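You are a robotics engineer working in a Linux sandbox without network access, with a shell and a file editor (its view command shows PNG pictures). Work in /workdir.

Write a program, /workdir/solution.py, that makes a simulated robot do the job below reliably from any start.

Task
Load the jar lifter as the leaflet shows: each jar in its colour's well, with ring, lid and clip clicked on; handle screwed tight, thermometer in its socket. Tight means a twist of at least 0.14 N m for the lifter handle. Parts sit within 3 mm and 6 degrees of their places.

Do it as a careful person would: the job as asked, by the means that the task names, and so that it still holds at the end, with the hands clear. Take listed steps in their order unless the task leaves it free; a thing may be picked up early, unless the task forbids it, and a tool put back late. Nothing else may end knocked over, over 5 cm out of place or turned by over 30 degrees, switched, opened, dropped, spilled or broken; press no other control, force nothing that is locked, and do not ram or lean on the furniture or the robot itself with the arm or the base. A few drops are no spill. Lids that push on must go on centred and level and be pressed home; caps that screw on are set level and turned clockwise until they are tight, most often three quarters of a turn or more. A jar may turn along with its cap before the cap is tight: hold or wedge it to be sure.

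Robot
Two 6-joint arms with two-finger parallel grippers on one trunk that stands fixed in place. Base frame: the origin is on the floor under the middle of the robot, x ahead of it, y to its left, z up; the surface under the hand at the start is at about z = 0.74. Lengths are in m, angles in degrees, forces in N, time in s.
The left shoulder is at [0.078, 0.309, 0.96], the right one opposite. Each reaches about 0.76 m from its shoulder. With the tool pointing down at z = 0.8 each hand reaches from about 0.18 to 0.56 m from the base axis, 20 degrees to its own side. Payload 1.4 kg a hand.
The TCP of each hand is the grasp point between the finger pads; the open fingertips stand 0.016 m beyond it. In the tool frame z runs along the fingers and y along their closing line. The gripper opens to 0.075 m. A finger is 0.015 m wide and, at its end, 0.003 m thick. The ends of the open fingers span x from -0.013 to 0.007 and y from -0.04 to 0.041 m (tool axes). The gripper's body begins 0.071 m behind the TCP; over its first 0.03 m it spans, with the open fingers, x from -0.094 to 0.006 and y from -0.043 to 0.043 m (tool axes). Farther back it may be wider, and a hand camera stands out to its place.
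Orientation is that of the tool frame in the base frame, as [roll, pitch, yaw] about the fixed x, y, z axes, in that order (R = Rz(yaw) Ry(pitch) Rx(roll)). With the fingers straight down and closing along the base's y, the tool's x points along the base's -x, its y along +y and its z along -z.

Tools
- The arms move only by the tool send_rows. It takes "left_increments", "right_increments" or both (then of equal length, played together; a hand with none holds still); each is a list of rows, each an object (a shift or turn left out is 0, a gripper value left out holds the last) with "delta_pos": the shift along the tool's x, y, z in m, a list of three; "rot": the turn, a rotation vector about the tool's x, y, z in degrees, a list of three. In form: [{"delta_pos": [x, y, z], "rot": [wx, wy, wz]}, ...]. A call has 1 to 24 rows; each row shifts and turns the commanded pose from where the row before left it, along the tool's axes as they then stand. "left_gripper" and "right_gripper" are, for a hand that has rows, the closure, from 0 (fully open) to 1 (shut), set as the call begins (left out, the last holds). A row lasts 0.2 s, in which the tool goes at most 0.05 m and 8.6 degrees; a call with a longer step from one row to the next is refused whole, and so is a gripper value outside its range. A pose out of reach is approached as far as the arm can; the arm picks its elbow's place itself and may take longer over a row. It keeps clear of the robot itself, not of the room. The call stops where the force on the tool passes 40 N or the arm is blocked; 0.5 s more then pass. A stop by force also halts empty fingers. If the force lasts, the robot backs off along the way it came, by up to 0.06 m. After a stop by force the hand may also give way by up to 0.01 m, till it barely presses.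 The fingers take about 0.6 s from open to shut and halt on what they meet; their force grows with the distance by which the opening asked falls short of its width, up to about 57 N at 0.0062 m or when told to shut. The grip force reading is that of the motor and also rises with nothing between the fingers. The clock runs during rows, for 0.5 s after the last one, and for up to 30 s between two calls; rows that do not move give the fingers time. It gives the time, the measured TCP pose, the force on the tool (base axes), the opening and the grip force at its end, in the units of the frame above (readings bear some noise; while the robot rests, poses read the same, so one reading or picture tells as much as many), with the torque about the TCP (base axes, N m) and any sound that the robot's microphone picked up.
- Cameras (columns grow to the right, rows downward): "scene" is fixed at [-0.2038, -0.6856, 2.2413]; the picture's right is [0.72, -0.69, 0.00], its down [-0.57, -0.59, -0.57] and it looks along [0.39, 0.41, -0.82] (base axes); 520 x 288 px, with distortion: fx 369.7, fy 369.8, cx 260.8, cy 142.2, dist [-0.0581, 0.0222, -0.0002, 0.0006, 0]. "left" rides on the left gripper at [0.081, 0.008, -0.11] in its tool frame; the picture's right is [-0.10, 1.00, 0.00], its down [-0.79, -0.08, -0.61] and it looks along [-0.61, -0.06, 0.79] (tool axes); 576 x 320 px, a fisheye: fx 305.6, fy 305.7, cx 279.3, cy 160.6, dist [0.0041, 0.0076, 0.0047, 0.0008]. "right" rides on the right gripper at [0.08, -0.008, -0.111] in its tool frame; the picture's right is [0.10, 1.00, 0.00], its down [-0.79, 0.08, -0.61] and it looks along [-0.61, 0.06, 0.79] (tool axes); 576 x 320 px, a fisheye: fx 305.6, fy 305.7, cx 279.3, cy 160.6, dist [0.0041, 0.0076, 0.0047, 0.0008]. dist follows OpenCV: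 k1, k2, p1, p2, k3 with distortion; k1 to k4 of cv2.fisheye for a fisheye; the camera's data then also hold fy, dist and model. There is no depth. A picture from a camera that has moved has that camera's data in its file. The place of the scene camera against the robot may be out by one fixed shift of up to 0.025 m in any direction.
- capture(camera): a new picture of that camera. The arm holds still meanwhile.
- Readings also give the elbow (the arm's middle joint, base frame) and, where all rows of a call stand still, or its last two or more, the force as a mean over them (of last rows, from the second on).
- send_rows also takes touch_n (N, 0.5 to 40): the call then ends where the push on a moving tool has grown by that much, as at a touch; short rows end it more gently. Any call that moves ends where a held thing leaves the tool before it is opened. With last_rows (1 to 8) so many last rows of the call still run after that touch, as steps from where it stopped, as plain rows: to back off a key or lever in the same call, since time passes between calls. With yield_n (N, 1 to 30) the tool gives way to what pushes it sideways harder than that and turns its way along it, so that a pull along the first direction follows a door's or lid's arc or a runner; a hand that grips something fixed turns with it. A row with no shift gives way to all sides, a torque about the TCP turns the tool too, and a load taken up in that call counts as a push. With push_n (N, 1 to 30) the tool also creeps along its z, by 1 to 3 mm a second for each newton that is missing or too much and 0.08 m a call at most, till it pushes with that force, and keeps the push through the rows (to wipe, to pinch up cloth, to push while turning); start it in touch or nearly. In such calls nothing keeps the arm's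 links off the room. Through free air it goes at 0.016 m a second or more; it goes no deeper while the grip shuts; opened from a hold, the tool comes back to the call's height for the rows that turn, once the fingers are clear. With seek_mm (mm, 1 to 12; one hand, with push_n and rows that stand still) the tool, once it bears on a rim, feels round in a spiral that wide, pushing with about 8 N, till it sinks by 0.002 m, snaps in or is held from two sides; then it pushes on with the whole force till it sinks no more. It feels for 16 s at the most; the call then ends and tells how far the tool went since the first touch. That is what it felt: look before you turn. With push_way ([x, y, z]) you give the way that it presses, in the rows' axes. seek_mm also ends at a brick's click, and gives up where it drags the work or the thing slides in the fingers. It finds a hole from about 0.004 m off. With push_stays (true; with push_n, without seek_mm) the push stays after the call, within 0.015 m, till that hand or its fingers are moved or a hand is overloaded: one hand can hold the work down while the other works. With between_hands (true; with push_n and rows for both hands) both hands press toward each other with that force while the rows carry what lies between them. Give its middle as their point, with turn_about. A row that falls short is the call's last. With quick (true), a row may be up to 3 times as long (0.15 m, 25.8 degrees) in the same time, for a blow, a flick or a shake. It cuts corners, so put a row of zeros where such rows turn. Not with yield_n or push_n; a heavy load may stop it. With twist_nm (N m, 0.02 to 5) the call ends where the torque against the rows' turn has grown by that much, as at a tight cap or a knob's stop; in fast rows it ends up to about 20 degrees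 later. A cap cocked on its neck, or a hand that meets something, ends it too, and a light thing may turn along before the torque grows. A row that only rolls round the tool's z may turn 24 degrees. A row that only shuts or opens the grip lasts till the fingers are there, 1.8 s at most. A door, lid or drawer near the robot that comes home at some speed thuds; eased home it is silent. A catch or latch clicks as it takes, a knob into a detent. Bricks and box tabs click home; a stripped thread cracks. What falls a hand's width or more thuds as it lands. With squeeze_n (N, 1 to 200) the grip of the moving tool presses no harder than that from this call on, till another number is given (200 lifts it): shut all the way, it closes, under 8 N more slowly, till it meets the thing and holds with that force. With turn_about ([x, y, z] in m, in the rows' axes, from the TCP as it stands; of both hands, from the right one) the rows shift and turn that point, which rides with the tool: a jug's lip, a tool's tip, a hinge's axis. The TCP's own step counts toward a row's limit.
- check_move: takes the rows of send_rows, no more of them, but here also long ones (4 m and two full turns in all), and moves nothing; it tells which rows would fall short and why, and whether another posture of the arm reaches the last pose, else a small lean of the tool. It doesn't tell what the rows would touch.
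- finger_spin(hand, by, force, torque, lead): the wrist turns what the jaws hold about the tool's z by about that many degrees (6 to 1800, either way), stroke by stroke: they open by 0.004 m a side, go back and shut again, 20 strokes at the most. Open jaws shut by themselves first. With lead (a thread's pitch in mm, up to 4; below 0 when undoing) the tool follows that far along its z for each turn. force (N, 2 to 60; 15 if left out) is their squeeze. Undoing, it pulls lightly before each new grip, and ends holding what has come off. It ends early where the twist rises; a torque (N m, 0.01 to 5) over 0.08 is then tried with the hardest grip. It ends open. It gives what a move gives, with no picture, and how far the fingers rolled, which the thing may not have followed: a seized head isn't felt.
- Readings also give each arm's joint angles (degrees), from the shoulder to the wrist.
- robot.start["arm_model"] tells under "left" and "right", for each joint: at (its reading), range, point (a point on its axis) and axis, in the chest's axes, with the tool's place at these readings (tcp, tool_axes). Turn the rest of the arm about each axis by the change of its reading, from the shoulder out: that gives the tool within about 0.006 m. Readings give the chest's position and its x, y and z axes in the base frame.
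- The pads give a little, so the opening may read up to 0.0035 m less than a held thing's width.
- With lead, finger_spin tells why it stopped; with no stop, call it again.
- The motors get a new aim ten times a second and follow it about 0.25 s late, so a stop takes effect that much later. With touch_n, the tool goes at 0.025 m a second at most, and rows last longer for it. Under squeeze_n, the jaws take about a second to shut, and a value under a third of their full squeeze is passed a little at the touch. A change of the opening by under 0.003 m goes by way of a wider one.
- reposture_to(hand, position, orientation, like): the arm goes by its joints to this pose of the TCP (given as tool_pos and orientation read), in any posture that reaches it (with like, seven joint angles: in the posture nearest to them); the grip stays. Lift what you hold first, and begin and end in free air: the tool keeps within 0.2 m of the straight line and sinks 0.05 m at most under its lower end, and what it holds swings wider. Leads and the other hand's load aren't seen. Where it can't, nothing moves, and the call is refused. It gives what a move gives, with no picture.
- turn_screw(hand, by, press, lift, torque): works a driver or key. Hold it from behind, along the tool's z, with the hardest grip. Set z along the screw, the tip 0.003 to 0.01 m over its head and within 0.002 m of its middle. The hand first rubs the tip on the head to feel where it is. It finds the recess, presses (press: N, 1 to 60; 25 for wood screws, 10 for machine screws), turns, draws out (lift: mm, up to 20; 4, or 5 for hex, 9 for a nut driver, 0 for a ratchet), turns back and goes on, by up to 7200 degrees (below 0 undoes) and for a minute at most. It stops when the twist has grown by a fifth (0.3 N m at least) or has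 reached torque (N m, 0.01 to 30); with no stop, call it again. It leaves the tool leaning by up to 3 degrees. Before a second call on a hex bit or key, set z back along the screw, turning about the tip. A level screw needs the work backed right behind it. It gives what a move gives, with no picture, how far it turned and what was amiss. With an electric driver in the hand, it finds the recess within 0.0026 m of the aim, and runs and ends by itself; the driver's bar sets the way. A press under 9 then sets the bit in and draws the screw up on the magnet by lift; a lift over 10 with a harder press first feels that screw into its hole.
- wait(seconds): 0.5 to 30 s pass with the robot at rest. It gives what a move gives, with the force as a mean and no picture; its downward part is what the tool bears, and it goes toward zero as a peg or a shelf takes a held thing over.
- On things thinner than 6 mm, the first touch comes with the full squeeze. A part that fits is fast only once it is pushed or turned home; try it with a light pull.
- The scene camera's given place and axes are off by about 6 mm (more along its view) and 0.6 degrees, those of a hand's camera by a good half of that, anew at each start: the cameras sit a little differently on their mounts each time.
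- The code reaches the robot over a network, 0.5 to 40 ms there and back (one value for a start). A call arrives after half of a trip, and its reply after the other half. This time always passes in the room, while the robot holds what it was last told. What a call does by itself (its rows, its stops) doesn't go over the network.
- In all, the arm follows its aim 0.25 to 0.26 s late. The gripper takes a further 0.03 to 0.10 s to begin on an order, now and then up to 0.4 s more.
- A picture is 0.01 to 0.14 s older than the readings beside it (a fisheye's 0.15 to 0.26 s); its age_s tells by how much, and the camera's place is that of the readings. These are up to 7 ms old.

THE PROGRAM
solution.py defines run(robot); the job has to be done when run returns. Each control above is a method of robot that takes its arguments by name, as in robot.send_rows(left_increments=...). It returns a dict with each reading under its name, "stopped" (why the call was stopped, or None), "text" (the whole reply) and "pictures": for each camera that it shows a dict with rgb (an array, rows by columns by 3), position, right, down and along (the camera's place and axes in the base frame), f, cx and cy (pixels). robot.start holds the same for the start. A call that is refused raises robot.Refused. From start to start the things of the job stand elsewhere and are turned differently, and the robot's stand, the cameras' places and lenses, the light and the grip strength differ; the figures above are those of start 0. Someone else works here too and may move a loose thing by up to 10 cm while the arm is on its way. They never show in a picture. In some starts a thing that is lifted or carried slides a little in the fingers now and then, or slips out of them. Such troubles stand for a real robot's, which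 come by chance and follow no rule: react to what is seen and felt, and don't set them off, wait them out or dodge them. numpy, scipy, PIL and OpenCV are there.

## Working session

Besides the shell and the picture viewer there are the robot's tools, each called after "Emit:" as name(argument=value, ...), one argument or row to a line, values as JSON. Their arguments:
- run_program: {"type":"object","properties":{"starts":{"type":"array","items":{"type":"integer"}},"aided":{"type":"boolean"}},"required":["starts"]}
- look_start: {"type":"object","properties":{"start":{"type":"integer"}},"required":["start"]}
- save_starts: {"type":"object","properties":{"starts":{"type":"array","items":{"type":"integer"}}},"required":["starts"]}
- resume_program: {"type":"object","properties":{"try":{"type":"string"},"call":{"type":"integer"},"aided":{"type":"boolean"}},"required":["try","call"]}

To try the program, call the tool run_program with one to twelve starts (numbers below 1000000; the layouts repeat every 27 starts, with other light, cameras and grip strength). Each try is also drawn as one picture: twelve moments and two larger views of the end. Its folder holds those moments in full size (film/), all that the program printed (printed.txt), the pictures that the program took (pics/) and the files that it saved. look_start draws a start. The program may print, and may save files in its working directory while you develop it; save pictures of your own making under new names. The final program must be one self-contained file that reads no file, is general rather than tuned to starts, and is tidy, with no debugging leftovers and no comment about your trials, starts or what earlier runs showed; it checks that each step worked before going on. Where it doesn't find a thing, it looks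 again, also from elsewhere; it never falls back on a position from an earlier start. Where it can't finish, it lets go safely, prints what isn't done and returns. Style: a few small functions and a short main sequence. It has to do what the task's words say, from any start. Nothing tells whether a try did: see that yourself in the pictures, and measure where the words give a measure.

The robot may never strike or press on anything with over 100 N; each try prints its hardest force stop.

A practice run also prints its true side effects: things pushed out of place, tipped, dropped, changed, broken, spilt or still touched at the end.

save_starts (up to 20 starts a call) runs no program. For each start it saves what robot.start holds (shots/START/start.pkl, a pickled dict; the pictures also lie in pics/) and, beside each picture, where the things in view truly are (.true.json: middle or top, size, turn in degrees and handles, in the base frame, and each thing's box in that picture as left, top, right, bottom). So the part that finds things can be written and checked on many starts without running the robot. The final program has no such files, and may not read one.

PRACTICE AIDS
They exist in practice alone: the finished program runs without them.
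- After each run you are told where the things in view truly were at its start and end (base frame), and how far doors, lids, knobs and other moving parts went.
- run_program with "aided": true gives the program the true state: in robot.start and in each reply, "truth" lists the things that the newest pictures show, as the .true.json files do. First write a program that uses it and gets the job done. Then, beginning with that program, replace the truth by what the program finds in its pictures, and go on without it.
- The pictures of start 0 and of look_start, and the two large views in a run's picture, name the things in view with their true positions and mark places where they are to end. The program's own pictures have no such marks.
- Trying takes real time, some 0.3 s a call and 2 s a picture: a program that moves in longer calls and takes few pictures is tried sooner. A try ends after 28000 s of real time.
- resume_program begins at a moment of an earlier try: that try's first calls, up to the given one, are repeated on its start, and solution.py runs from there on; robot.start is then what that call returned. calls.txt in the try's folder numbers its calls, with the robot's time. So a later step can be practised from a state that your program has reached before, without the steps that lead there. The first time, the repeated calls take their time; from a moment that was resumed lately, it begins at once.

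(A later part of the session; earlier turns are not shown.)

View /workdir/view/a.png

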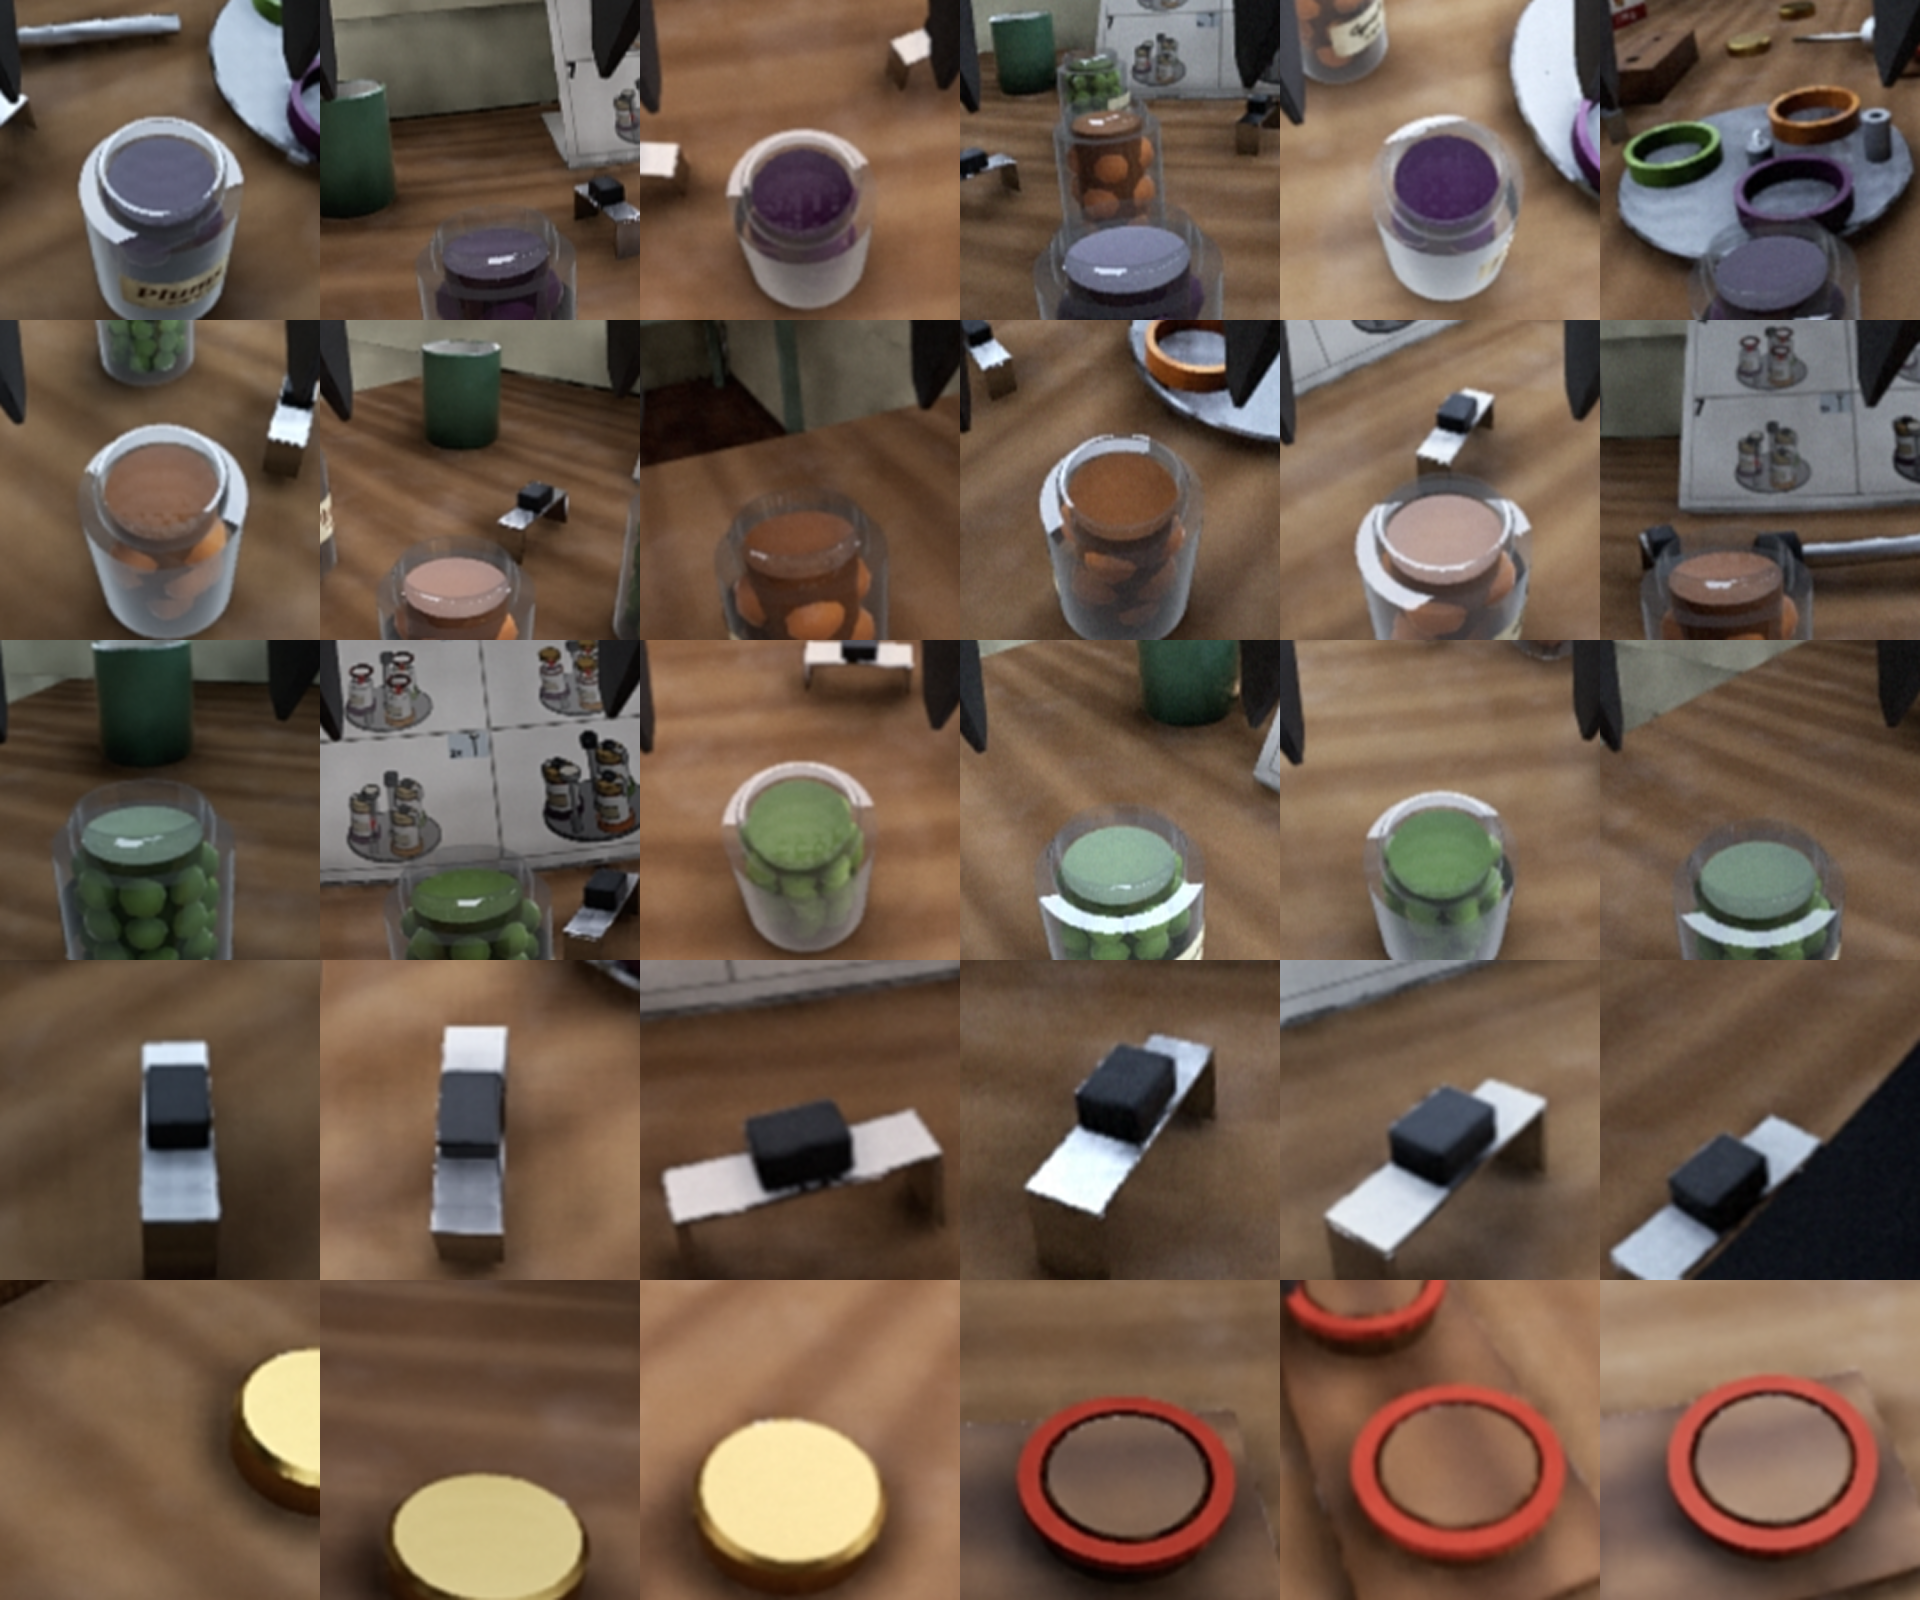

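```bash
cd /workdir && ls -la && cat exp/base.py && ls exp tools runs
```

```text
total 48
drwxr-xr-x  9 agent agent 4096 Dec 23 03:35 .
drwxr-xr-x 22 root  root  4096 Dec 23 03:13 ..
drwxr-xr-x  2 agent agent 4096 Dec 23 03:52 exp
drwxr-xr-x  2 agent agent 4096 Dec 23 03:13 pics
drwxr-xr-x 18 agent agent 4096 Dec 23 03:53 runs
drwxr-xr-x 42 agent agent 4096 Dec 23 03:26 shots
-rw-r--r--  1 agent agent 5909 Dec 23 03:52 solution.py
drwxr-xr-x  3 agent agent 4096 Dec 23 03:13 start0
drwxr-xr-x  2 agent agent 4096 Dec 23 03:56 tools
drwxr-xr-x  2 agent agent 4096 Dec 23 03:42 view
import numpy as np, cv2, pickle, os, time
from scipy.spatial.transform import Rotation as Ro
np.set_printoptions(precision=4, suppress=True, linewidth=200)
SH={'left':np.array([0.06,0.3,0.96]),'right':np.array([0.06,-0.3,0.96])}
def rv(v): return Ro.from_rotvec(v).as_matrix()
def Rz(a): return rv([0,0,np.radians(a)])
def Ry(a): return rv([0,np.radians(a),0])
def Rx(a): return rv([np.radians(a),0,0])
DOWN=np.diag([-1.,1,-1])
def ori(yaw,tilt=0,roll=0): return Rz(yaw)@Ry(-tilt)@DOWN@Rz(roll)
def azim(h,p): return np.degrees(np.arctan2(p[1]-SH[h][1],p[0]-SH[h][0]))
class Bot:
    def __init__(s,robot):
        s.r=robot; s.last=robot.start; s.cmd={h:s.pose(h) for h in SH}; s.n=0; s.log=[]
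    def pose(s,h):
        return np.array(s.last[h+'_tool_pos']),Ro.from_euler('xyz',s.last[h+'_orientation'],degrees=True).as_matrix()
    def rows(s,h,p,R,step=0.04,rstep=8):
        p0,R0=s.cmd[h]; w=Ro.from_matrix(R0.T@R).as_rotvec()
        n=int(max(1,np.ceil(np.linalg.norm(p-p0)/step),np.ceil(np.degrees(np.linalg.norm(w))/rstep)))
        return [{'delta_pos':((R0@rv(w*i/n)).T@(p-p0)/n).tolist(),'rot':np.degrees(w/n).tolist()} for i in range(n)]
    def move(s,h,p=None,R=None,grip=None,step=0.04,rstep=8,still=0,quiet=False,**kw):
        p=s.cmd[h][0] if p is None else np.array(p,float); R=s.cmd[h][1] if R is None else R
        rows=s.rows(h,p,R,step,rstep)+[{}]*still
        if grip is not None: kw[h+'_gripper']=grip
        for i in range(0,len(rows),24):
            s.last=s.r.send_rows(**{h+'_increments':rows[i:i+24]},**kw)
            if s.last['stopped']: break
        s.cmd[h]=(p,R)
        if not quiet: s.show(h)
        return s.last
    def show(s,h,tag=''):
        p,R=s.pose(h);c,Rc=s.cmd[h];L=s.last
        print(tag,'t%.1f'%L['time'],h[0],p,'err',np.round((p-c)*1000,1),np.round(np.degrees(Ro.from_matrix(R@Rc.T).as_rotvec()),1),'F',L[h+'_force'],'T',L[h+'_torque'],'op',L[h+'_opening'],L[h+'_finger_force'],L['stopped'] or '',L.get('sound',''))
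    def snap(s,c,tag=''):
        o=s.r.capture(camera=c); d=dict(o); d['last']={k:v for k,v in s.last.items() if k!='pictures'}; d['cam']=c; d['cmd']=dict(s.cmd); d['tag']=tag
        pickle.dump(d,open('snap%03d.pkl'%s.n,'wb')); s.n+=1
        return o
def truth(st,name): return [t for t in st['truth'] if name in t['name']]
LO=np.array([-148,-88,14,-88,2,-118.]);HI=np.array([148,118,175,88,178,118.])
def fk(h,q):
    R=Rz(q[0]);p=SH[h]+R@[0.02,0,0];R=R@Ry(q[1]);p=p+R@[0,0,0.264];R=R@Ry(q[2]-90);p=p+R@[0.245,0,0.06]
    R=R@Ry(q[3]-90);p=p+R@[0,0,-0.074];R=R@Rx(90-q[4])@Rz(-q[5]);return p+R@[-0.044,0,-0.1663],R@DOWN
def ik(h,p,R):
    w=np.asarray(p)-R@[0.044,0,0.1663]-SH[h];q1=np.degrees(np.arctan2(w[1],w[0]))
    M=Rz(-q1)@R@DOWN;a,b,c=Ro.from_matrix(M).as_euler('YXZ',degrees=True)
    r=np.hypot(w[0],w[1])-0.02+0.074*np.sin(np.radians(a));z=w[2]+0.074*np.cos(np.radians(a))
    L1,L2=0.264,np.hypot(0.245,0.06);ce=(r*r+z*z-L1*L1-L2*L2)/(2*L1*L2)
    if ce>1: return None
    e=np.arccos(ce);q2=np.degrees(np.arctan2(r,z)-np.arctan2(L2*np.sin(e),L1+L2*ce));q3=np.degrees(e+np.arctan2(0.06,0.245))
    q=np.array([q1,q2,q3,a+180-q2-q3,90-b,-c])
    return q if np.all(q>LO) and np.all(q<HI) else None
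def joints(o,h):
    q=np.array(o[h+'_joint angles'])[[0,1,3,4,5,6]]
    return q*[-1,1,1,1,-1,-1]+[0,0,0,0,180,0] if h=='left' else q
def jmove(b,h,p,R,grip=None,still=0,quiet=True,**kw):
    q0=ik(h,*b.cmd[h]);q1=ik(h,p,R)
    n=1
    while True:
        P=[fk(h,q0+(q1-q0)*i/n) for i in range(n+1)]
        rows=[{'delta_pos':(a[1].T@(c[0]-a[0])).tolist(),'rot':np.degrees(Ro.from_matrix(a[1].T@c[1]).as_rotvec()).tolist()} for a,c in zip(P,P[1:])]
        if all(np.linalg.norm(r['delta_pos'])<0.048 and np.linalg.norm(r['rot'])<8.4 for r in rows): break
        n+=1
    rows+=[{}]*still
    if grip is not None: kw[h+'_gripper']=grip
    for i in range(0,len(rows),24):
        b.last=b.r.send_rows(**{h+'_increments':rows[i:i+24]},**kw)
        if b.last['stopped']: break
    b.cmd[h]=(np.array(p,float),R)
    if not quiet or b.last['stopped']: b.show(h)
CAM=np.array([0.0805,0,-0.1108]);LOOK=np.array([-0.61,0,0.79])
exp:
base.py
e1.py
e2.py
e3.py
e4.py
e5.py
e6.py

runs:
002_start1
004_start0
005_start0
006_start14
006_start2
006_start22
006_start5
007_start14
008_start14
008_start3
009_start1
009_start11
009_start15
009_start24
009_start6
009_start8

tools:
crops.py
fing.py
fing2.py
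kin.py
kin2.py
lay.py
lif.py
mont.py
pics.py
pl.py
plotlay.py
vis.py
```

```bash
cd /workdir && cat tools/vis.py tools/lif.py tools/kin2.py tools/mont.py tools/lay.py exp/e6.py
```

```text
import sys,pickle,glob,numpy as np,cv2
sys.path.insert(0,'/workdir/exp');sys.path.insert(0,'/workdir/tools')
from base import *
from mont import mont
from scipy.ndimage import map_coordinates
from scipy.optimize import least_squares
def proj(c,Pc):
    r=np.hypot(Pc[...,0],Pc[...,1])+1e-12;t=np.arctan2(r,Pc[...,2]);k=c['dist'];t2=t*t
    d=t*(1+t2*(k[0]+t2*(k[1]+t2*(k[2]+t2*k[3]))))/r
    return np.stack([c['cx']+c['f']*d*Pc[...,0],c['cy']+c['fy']*d*Pc[...,1]],-1)
def rays(c,uv):
    uv=np.asarray(uv,float);x=(uv[...,0]-c['cx'])/c['f'];y=(uv[...,1]-c['cy'])/c['fy'];d=np.hypot(x,y)+1e-12;t=d.copy();k=c['dist']
    for _ in range(5): t2=t*t;t=d/(1+t2*(k[0]+t2*(k[1]+t2*(k[2]+t2*k[3]))))
    return np.stack([x/d*np.sin(t),y/d*np.sin(t),np.cos(t)],-1)
def load(f):
    d=pickle.load(open(f,'rb'));c=d['pictures'][d['cam']];R=np.stack([c['right'],c['down'],c['along']],1);u,_,v=np.linalg.svd(R);c['R']=u@v;d['c']=c;d['file']=f;return d
from vis import *
G0=dict(d=0.063,wx=0.0546,wy=0.0315,ro=0.0345,ri=0.0295,top=0.024,t=0.008,R=0.1,sd=0.074,sr=0.009,sh=0.042,si=0.004)
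ANG=[90,-24,204]
def contour(G,eye):
    # returns list of (group, fn spec)
    out=[];a=np.linspace(0,2*np.pi,48,endpoint=False);u=np.stack([np.cos(a),np.sin(a),0*a],1)
    for k,w in enumerate(ANG):
        e=[{'d':[0,1,0]},{'wx':[1,0,0],'wy':[0,-1,0]},{'wx':[-1,0,0],'wy':[0,-1,0]}][k];c=sum(np.array(v)*G[n] for n,v in e.items())
        for r,z,side in (('ro','top',0),('ri','top',0),('ro','t',1),('ri','t',-1)):
            v=eye-(c+u*G[r]);s=(v*u).sum(1)/np.linalg.norm(v,axis=1)
            for ui,si in zip(u,s):
                if side==0 or si*side>0.3: out.append((e,'d',ui,r,z,(1 if r=='ro' else -1)*(side!=0 or (si<0)==(r=='ro'))))
    a=np.linspace(0,2*np.pi,96,endpoint=False)
    for ui in np.stack([np.cos(a),np.sin(a),0*a],1):
        v=eye-ui*0.1
        if v@ui<0: out.append(({},'d',ui,'R','t',-1))
    for ui in u[::4]: out.append(({'sd':[0,-1,0]},'sd',ui,'sr','sh',0)); out.append(({'sd':[0,-1,0]},'sd',ui,'si','sh',0))
    K=list(G0);A=np.zeros((len(out),3,len(K)))
    for i,(e,d,ui,r,z,_) in enumerate(out):
        A[i,:,K.index(r)]+=ui;A[i,2,K.index(z)]+=1
        for n,v in e.items(): A[i,:,K.index(n)]+=v
    return A,np.array([[-o[2][1],o[2][0],0] for o in out]),np.array([o[5] for o in out])
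def masks(rgb):
    hsv=cv2.cvtColor(cv2.GaussianBlur(rgb,(0,0),1),cv2.COLOR_RGB2HSV).astype(int);H,S,V=hsv[...,0]*2,hsv[...,1],hsv[...,2]
    return [(H>70)&(H<110)&(S>110),(H>15)&(H<42)&(S>160),(H>270)&(H<330)&(S>70),(S<50)&(V>80)]
def coarse(c,R,p,G):
    M=[cv2.GaussianBlur(m.astype('f4'),(0,0),1.5) for m in masks(c['rgb'])];a=np.linspace(0,2*np.pi,32,endpoint=False);u=np.stack([np.cos(a),np.sin(a),0*a],1)
    pts=[np.array([np.cos(np.radians(w))*G['d'],np.sin(np.radians(w))*G['d'],G['top']])+u*0.0325 for w in ANG]+[u*0.015]
    best=(-1,)
    g=np.radians(np.arange(-9,9.1,0.5))
    W=np.stack(np.meshgrid(g,g,g[::4]),-1).reshape(-1,3);RR=Ro.from_rotvec(W).as_matrix();sc=0
    for m,P in zip(M,pts):
        uv=proj(c,np.einsum('nj,kji->kni',(P-p)@R,RR));sc=sc+map_coordinates(m,[uv[...,1],uv[...,0]],order=0).mean(1)
    return R@RR[np.argmax(sc)]
def edges(c,img,R,p,P,T,L,pol=None):
    uv=proj(c,(P-p)@R);t=proj(c,(P+T*1e-4-p)@R)-uv;n=np.stack([t[:,1],-t[:,0]],1);n/=np.linalg.norm(n,axis=1)[:,None]
    s=np.arange(-L-1,L+1.01,0.25);q=(uv[:,None]+n[:,None]*s[:,None]).astype('f4')
    pr=cv2.remap(img,q[...,0],q[...,1],cv2.INTER_CUBIC);g=np.linalg.norm(pr[:,4:]-pr[:,:-4],axis=2) if pol is None else (pr[:,4:]-pr[:,:-4])*pol[:,None];s=s[2:-2]
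    pk=(g[:,1:-1]>=g[:,2:])&(g[:,1:-1]>=g[:,:-2]);i=np.argmax(pk*g[:,1:-1]*np.exp(-0.5*(s[1:-1]/L*1.5)**2),1)+1;k=np.arange(len(P))
    a,b,d=g[k,i-1],g[k,i],g[k,i+1];off=s[i]+0.25*0.5*(a-d)/np.minimum(a-2*b+d,-1e-6)
    ok=pk.any(1)&(b>5)&(uv[:,0]>4)&(uv[:,0]<571)&(uv[:,1]>4)&(uv[:,1]<315)
    ok&=map_coordinates(c['fing'],[uv[:,1],uv[:,0]],order=0)==0
    return uv+n*off[:,None],n,ok
def fit(c,R,p,G,first):
    img=cv2.GaussianBlur(c['rgb'].astype('f4'),(0,0),0.6);g=np.array(list(G.values()))
    lg=np.log(img+8);a=lg[...,0]-lg[...,1];b=lg[...,2]-lg[...,1];sat=cv2.GaussianBlur(np.clip(np.maximum(a,-b),0.02,0.16)*1000,(0,0),1)
    for L in (10,7,5,3,3) if first else (2.5,2):
        A,T,nm=contour(G,p);P=A@g;e,n,ok=edges(c,sat,R,p,P,T,L,nm) if first else edges(c,img,R,p,P,T,L)
        f=lambda x:((proj(c,(P[ok]-p-x[:3])@R@rv(x[3:]))-e[ok])*n[ok]).sum(1)
        r=least_squares(f,np.zeros(6),loss='cauchy',f_scale=L/4,x_scale=0.01);p=p+r.x[:3];R=R@rv(r.x[3:])
    return R,p,(A[ok],e[ok],n[ok],np.array(nm)[ok]),r.fun
def fingermask(D,h):
    st=np.array([d['c']['rgb'].astype(int) for d in D if d['cam']==h]);m=(np.percentile(st[...,0]-st[...,2],85,axis=0)<22)&(np.median(st[...,1],axis=0)<90)
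    return cv2.dilate(m.astype('u1'),np.ones((7,7),'u1'))
if __name__=='__main__':
    D=[load(f) for f in sorted(glob.glob('runs/006_*/snap*.pkl'))];D=[d for d in D if d['tag']=='lifter']
    FM={h:fingermask(D,h) for h in SH};G=dict(G0)
    for d in D:
        c=d['c'];c['fing']=FM[d['cam']];t=truth(d,'jar lifter')[0];d['Rl']=Rz(t['yaw']);d['pl']=np.array(t['centre'][:2]+[0.74])
        d['p']=d['Rl'].T@(c['position']-d['pl']);d['R']=coarse(c,d['Rl'].T@c['R'],d['p'],G)
    for it in range(12):
        H=np.zeros((len(G),len(G)));bb=np.zeros(len(G));g=np.array(list(G.values()))
        for d in D:
            d['R'],d['p'],d['ob'],r=fit(d['c'],d['R'],d['p'],G,it<1);d['med']=np.median(abs(r));d['r']=r;A,e,n,_=d['ob']
            f=lambda x:((proj(d['c'],(A@(g+x[6:])-d['p']-x[:3])@d['R']@rv(x[3:6]))-e)*n).sum(1)
            N=6+len(G);J=np.stack([(f(np.eye(N)[i]*1e-6)-r)/1e-6 for i in range(N)],1);w=1/(1+(r/1)**2)
            M=J.T@(J*w[:,None]);v=J.T@(w*r);S=M[6:,:6]@np.linalg.inv(M[:6,:6]);H+=M[6:,6:]-S@M[:6,6:];bb+=v[6:]-S@v[:6]
        for k in ('R','sh'): i=list(G).index(k);H[i,i]+=1e16
        g=g-(it>0)*1.5*np.linalg.solve(H+np.eye(len(G))*1e6,bb);G=dict(zip(G,g));print({k:round(v*1000,2) for k,v in G.items()},np.percentile([d['med'] for d in D],[10,50,90,100]))
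    ims=[]
    for d in D[::20]:
        im=cv2.resize(d['c']['rgb'][...,::-1],None,fx=3,fy=3,interpolation=cv2.INTER_CUBIC);uv=proj(d['c'],(d['ob'][0]@g-d['p'])@d['R'])
        for u in uv: cv2.circle(im,tuple(np.round(u*3+1).astype(int)),2,(0,0,255),-1)
        m=np.clip(uv.mean(0)*3,[320,240],[1728-320,960-240]).astype(int);ims.append(im[m[1]-240:m[1]+240,m[0]-320:m[0]+320][::-1,::-1])
    mont(ims,'view/a.png',3,0.8);pickle.dump(D,open('view/lif.pkl','wb'))
from vis import *
D=pickle.load(open('view/kin.pkl','rb'))
keys=sorted(set(d['key'] for d in D))
def grav(q):
    a2=np.radians(q[1]);a3=np.radians(q[1]+q[2]-13.8);a4=np.radians(q[1]+q[2]+q[3])
    t4=0.9*np.sin(a4);t3=t4+5.5*np.sin(a3);t2=t3+8.5*np.sin(a2);return np.array([0,t2,t3,t4,0.4*np.sin(np.radians(90-q[4])),0])
def res(x,S):
    out=[];prev=None
    for d in S:
        q=d['q']+x[:6]+grav(d['q'])*np.r_[0,x[12:16],0]*0.1
        if prev is not None: q=q-np.sign(d['q']-prev)*x[23:29]
        prev=d['q']
        p,R=fk(d['cam'],q);Rc=R@d['mR']@rv(np.radians(x[9:12]));pc=p+R@(d['mp']+x[6:9]/1000)
        Rl=rv(np.radians(x[19:22]))@d['Rl'];pl=d['pl']+x[16:19]/1000
        out.append(np.r_[(Rc.T@(pl-pc)+d['R'].T@d['p']*(1+x[22]/100))*1000,np.degrees(Ro.from_matrix(Rc.T@Rl@d['R']).as_rotvec())*3])
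    return np.array(out)
base=dict(off=3,mp=3,mr=0.4,sag=1e-3,lp=0.4,lt=1e-3,ly=0.4,sc=2,bl=1e-3)
for name,ch in [('off',{}),('sag',dict(sag=3)),('sag+mr',dict(sag=3,mr=3)),('sag+base',dict(sag=3,lp=5,lt=1)),('sag+bl',dict(sag=3,bl=0.5))]:
    P={**base,**ch};sig=np.r_[[P['off']]*6,[P['mp']]*3,[P['mr']]*3,[P['sag']]*2,[P['sag']*4]*2,[P['lp']]*3,P['lt'],P['lt'],P['ly'],P['sc'],[P['bl']]*6]
    print(name)
    for k in keys:
        S=[d for d in D if d['key']==k]
        r=least_squares(lambda x:np.r_[res(x,S).ravel()/0.7,x/sig],np.zeros(29),x_scale=sig)
        print(' ',np.round(res(r.x,S).std(0),1),np.round(r.x,1) if name in('sag+bl',) else '')
import sys,cv2,numpy as np
def mont(files,out,cols=2,scale=1.0,labels=True):
    ims=[]
    for f in files:
        im=cv2.imread(f) if isinstance(f,str) else f
        im=cv2.resize(im,None,fx=scale,fy=scale,interpolation=cv2.INTER_CUBIC if scale>1 else cv2.INTER_AREA)
        if labels and isinstance(f,str): cv2.putText(im,'/'.join(f.split('/')[-3:])[-32:],(2,12),0,0.4,(0,255,255),1)
        ims.append(im)
    h=max(i.shape[0] for i in ims);w=max(i.shape[1] for i in ims)
    rows=(len(ims)+cols-1)//cols
    o=np.zeros((rows*h,cols*w,3),np.uint8)
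    for k,i in enumerate(ims):
        o[k//cols*h:k//cols*h+i.shape[0],k%cols*w:k%cols*w+i.shape[1]]=i
    cv2.imwrite(out,o)
if __name__=='__main__':
    mont(sys.argv[4:],sys.argv[1],int(sys.argv[2]),float(sys.argv[3]))
import json,numpy as np
def things(s):
    out=[]
    for c in ['scene','left','right']:
        for t in json.load(open(f'/workdir/shots/{s}/pics/000_{c}.true.json'))['things']:
            if not any(o['name']==t['name'] and np.allclose(o['centre'],t['centre']) for o in out): out.append(t)
    return out
if __name__=='__main__':
    import collections
    for s in range(40):
        T=things(s)
        print(s,len(T),[(t['centre'],t['yaw']) for t in T if t['name']=='jar lifter'],[(t['centre'],t['yaw']) for t in T if t['name']=='ring board'])
    sz=collections.defaultdict(set)
    for s in range(40):
        for t in things(s): sz[t['name']].add((tuple(t['size']),t['tilt'],tuple(t['foot_top_z']),tuple(k for k in t if k not in 'name centre size yaw tilt foot_top_z box'.split())))
    for k,v in sz.items(): print(k,v)
def run(robot):
    b=Bot(robot);rng=np.random.default_rng(int(robot.start['left_tool_pos'][0]*1e4));TH=list(robot.start['truth'])
    L=np.array(truth(robot.start,'jar lifter')[0]['centre'])
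    def ok(h,p,R): q=ik(h,p,R);return q is not None and q[2]>22 and q[3]<86
    for h,s in (('left',1),('right',-1)): jmove(b,h,[0.2,0.5*s,1.0],ori(55*s))
    for h,s in (('left',1),('right',-1)):
        for p,R in [([0.2,0.33*s,1.0],ori(15*s,-3)),([0.42,0.40*s,1.02],ori(10*s,12)),([0.52,0.25*s,1.0],ori(-5*s,22)),([0.48,0.08*s,1.0],ori(-15*s,23)),([0.28,0.13*s,1.0],ori(-25*s,-3))]:
            if not ok(h,p,R): print('no',p);continue
            jmove(b,h,p,R,grip=1,still=2); b.snap(h,'survey')
        n=0
        while n<7:
            R=Rz(azim(h,L))@rv(np.radians([rng.uniform(-20,20),rng.uniform(-30,20),0]))@DOWN@Rz(rng.uniform(-100,100))
            p=L-R@Ry(rng.uniform(8,16))@LOOK*rng.uniform(0.2,0.32)-R@CAM
            if p[2]<0.87 or not ok(h,p,R): continue
            jmove(b,h,p,R,grip=0,still=2); b.snap(h,'lifter'); n+=1
        for t in sorted(TH,key=lambda t:azim(h,t['centre'])):
            c=np.array(t['centre']);nm=t['name']
            if c[1]*s<0 or nm in('jar lifter','ring board'): continue
            for k in range(2 if 'jar' in nm or 'handle' in nm or 'therm' in nm else 1):
                for _ in range(300):
                    R=ori(azim(h,c)+rng.uniform(-60,60),rng.uniform(-15,45));p=np.r_[c[:2],0.865 if 'jar' in nm else 0.82]-R[:,2]*rng.uniform(0,0.03)
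                    if ok(h,p,R) and ok(h,p-R[:,2]*0.06,R) and (p+R@CAM)[2]>0.87:
                        jmove(b,h,p-R[:,2]*0.06,R);jmove(b,h,p,R,still=2);b.snap(h,(nm,t['centre']));jmove(b,h,p-R[:,2]*0.06,R);break
        jmove(b,h,[0.3,0.3*s,1.0],ori(0));jmove(b,h,[0.2,0.5*s,1.0],ori(55*s))
```

```bash
cd /workdir && ls start0/pics runs/004_start0 runs/005_start0 | head -120; cat tools/pics.py tools/plotlay.py tools/crops.py; cat shots/0/pics/000_scene.true.json | head -c 2500
```

```text
runs/004_start0:
calls.txt
film
film.png
pics
printed.txt
snap000.pkl
snap001.pkl
snap002.pkl
snap003.pkl
snap004.pkl
snap005.pkl
snap006.pkl
snap007.pkl
snap008.pkl
snap009.pkl
snap010.pkl
snap011.pkl
snap012.pkl
snap013.pkl
snap014.pkl
snap015.pkl
snap016.pkl
snap017.pkl
solution.py

runs/005_start0:
calls.txt
film
film.png
pics
printed.txt
snap000.pkl
snap001.pkl
snap002.pkl
snap003.pkl
snap004.pkl
snap005.pkl
snap006.pkl
solution.py

start0/pics:
000_left.json
000_left.png
000_right.json
000_right.png
000_scene.json
000_scene.png
import sys,glob,os; sys.path.insert(0,'/workdir/tools')
from mont import mont
import cv2,numpy as np
R=sys.argv[1];F=sorted(glob.glob(R+'/pics/*.png'),key=lambda f:int(os.path.basename(f).split('_')[0]))[3:]
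sel=eval('np.array(F)[%s]'%sys.argv[2]) if len(sys.argv)>2 else F
ims=[]
for f in sel:
    im=cv2.imread(f)
    if 'scene' not in f: im=im[::-1,::-1].copy()
    cv2.putText(im,os.path.basename(f)[:-4],(2,14),0,0.5,(0,255,255),1);ims.append(im)
mont(ims,'/workdir/view/a.png',int(sys.argv[3]) if len(sys.argv)>3 else 3,float(sys.argv[4]) if len(sys.argv)>4 else 1.0)
import sys; sys.path.insert(0,'tools')
from lay import things
from mont import mont
import cv2,numpy as np
ims=[]
S=380
def P(x,y): return (int(250-y*S),int(370-x*S))
for s in range(27):
    im=np.full((370,500,3),255,np.uint8)
    for sy in (0.3,-0.3):
        cv2.circle(im,P(0.06,sy),4,(0,0,0),-1); cv2.circle(im,P(0.06,sy),int(0.48*S),(200,200,200),1)
    for t in things(s):
        x,y,z=t['centre'];n=t['name'];a=np.radians(t['yaw']);d=np.array([np.cos(a),np.sin(a)])
        if n=='jar lifter': cv2.circle(im,P(x,y),int(.1*S),(120,120,120),2); cv2.line(im,P(x,y),P(x+.1*d[0],y+.1*d[1]),(0,0,0),1)
        elif 'jar' in n: cv2.circle(im,P(x,y),int(.028*S),(130,0,100) if 'plum' in n else (0,140,255) if 'apri' in n else (0,180,0),-1)
        elif 'lid' in n: cv2.circle(im,P(x,y),int(.026*S),(0,220,220),-1)
        elif 'rubber' in n: cv2.circle(im,P(x,y),int(.026*S),(0,0,255),2)
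        elif 'clip' in n: cv2.line(im,P(x-.032*d[0],y-.032*d[1]),P(x+.032*d[0],y+.032*d[1]),(255,0,0),5)
        elif 'therm' in n or 'handle' in n:
            d=np.array([d[1],-d[0]])
            L=t['size'][2]/2;c=(0,0,0) if 'handle' in n else (255,0,255)
            cv2.line(im,P(x-L*d[0],y-L*d[1]),P(x+L*d[0],y+L*d[1]),c,2); cv2.circle(im,P(x+L*d[0],y+L*d[1]),5,c,-1)
            cv2.putText(im,str(t['tilt']),P(x,y),0,0.4,c,1)
    cv2.putText(im,str(s),(5,20),0,0.7,(0,0,0),2); cv2.rectangle(im,(0,0),(499,369),(0,0,0),1)
    ims.append(im)
mont(ims[:16],'view/a.png',4,1.0);mont(ims[16:],'view/b.png',4,1.0)
from vis import *
D=[load(f) for f in sorted(glob.glob('runs/009_*/snap*.pkl'))];ims=[]
for nm,n in (('plum',6),('apri',6),('goose',6),('clip',6),('lid',3),('rubber',3)):
    S=[d for d in D if not isinstance(d['tag'],str) and nm in d['tag'][0]]
    for d in S[::len(S)//n][:n]:
        c=d['c'];u=proj(c,(np.array(d['tag'][1])-c['position'])@c['R']);w=180 if nm in('plum','apri','goose') else 130
        ims.append(cv2.resize(cv2.getRectSubPix(c['rgb'],(w,w),tuple(np.clip(u,w/2,[576-w/2,320-w/2])))[::-1,::-1,::-1],(320,320),interpolation=cv2.INTER_CUBIC))
mont(ims,'view/a.png',6)
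{"time_s": 0.0, "things": [{"name": "jar lifter", "centre": [0.397, 0.023, 0.761], "size": [0.2, 0.2, 0.042], "yaw": 108.0, "tilt": 0, "foot_top_z": [0.74, 0.782], "box": [227, 143, 265, 179]}, {"name": "bottled plum jar", "centre": [0.435, 0.221, 0.781], "size": [0.056, 0.056, 0.083], "yaw": -18.0, "tilt": 0, "foot_top_z": [0.74, 0.823], "box": [220, 120, 232, 136]}, {"name": "rubber ring", "centre": [0.435, -0.169, 0.762], "size": [0.056, 0.056, 0.004], "yaw": -90.0, "tilt": 0, "foot_top_z": [0.76, 0.764]}, {"name": "bottling lid", "centre": [0.523, -0.2, 0.747], "size": [0.053, 0.053, 0.015], "yaw": 44.0, "tilt": 0, "foot_top_z": [0.74, 0.755], "box": [296, 170, 306, 180]}, {"name": "bottled apricot jar", "centre": [0.297, 0.327, 0.781], "size": [0.056, 0.056, 0.083], "yaw": 28.0, "tilt": 0, "foot_top_z": [0.74, 0.823], "box": [184, 123, 198, 141]}, {"name": "rubber ring", "centre": [0.435, -0.255, 0.762], "size": [0.056, 0.056, 0.004], "yaw": -90.0, "tilt": 0, "foot_top_z": [0.76, 0.764], "box": [290, 187, 303, 199]}, {"name": "bottling lid", "centre": [0.741, -0.249, 0.747], "size": [0.053, 0.053, 0.015], "yaw": 124.0, "tilt": 0, "foot_top_z": [0.74, 0.755], "box": [332, 148, 344, 159]}, {"name": "bottled gooseberry jar", "centre": [0.674, 0.255, 0.781], "size": [0.056, 0.056, 0.083], "yaw": -72.0, "tilt": 0, "foot_top_z": [0.74, 0.823], "box": [252, 91, 262, 108]}, {"name": "rubber ring", "centre": [0.435, -0.341, 0.762], "size": [0.056, 0.056, 0.004], "yaw": -90.0, "tilt": 0, "foot_top_z": [0.76, 0.764], "box": [305, 199, 317, 211]}, {"name": "bottling lid", "centre": [0.52, -0.384, 0.747], "size": [0.053, 0.053, 0.015], "yaw": 87.0, "tilt": 0, "foot_top_z": [0.74, 0.755], "box": [324, 194, 337, 207]}, {"name": "bottling thermometer", "centre": [0.33, -0.232, 0.752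], "size": [0.038, 0.038, 0.126], "yaw": -145.0, "tilt": 82, "foot_top_z": [0.721, 0.782], "box": [262, 198, 290, 209]}, {"name": "spring clip", "centre": [0.572, 0.081, 0.759], "size": [0.064, 0.018, 0.038], "yaw": 16.0, "tilt": 0, "foot_top_z": [0.74, 0.778], "box": [261, 126, 270, 140]}, {"name": "spring clip", "centre": [0.484, 0.316, 0.759], "size": [0.064, 0.018, 0.038], "yaw": 126.0, "tilt": 0, "foot_top_z": [0.74, 0.778], "box": [215, 112, 229, 119]}, {"name": "spring clip", "centre": [0.585, 0.207, 0.759], "size": [0.064, 0.018, 0.038], "yaw": -108.0, "tilt": 0, "foot_top_z": [0.74, 0.778], "box": [246, 111, 255, 124]}, {"name": "lifter handle", "centre": [0.606, -0.083, 0.752], "
```

View /workdir/start0/pics/000_scene.png

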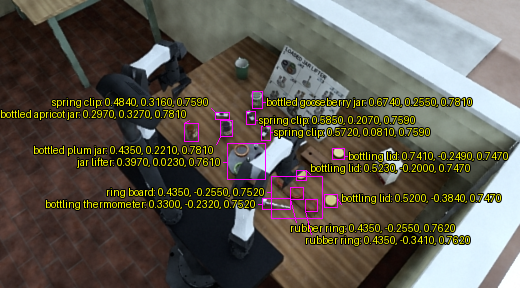

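```bash
cd /workdir && python3 tools/plotlay.py && cp view/a.png view/lay_a.png && cp view/b.png view/lay_b.png && python3 tools/pics.py runs/004_start0 ':18' 3 1.0 && cp view/a.png view/r4.png && python3 tools/pics.py runs/005_start0 ':7' 3 1.0 && cp view/a.png view/r5.png
```

```text
(no output)
```

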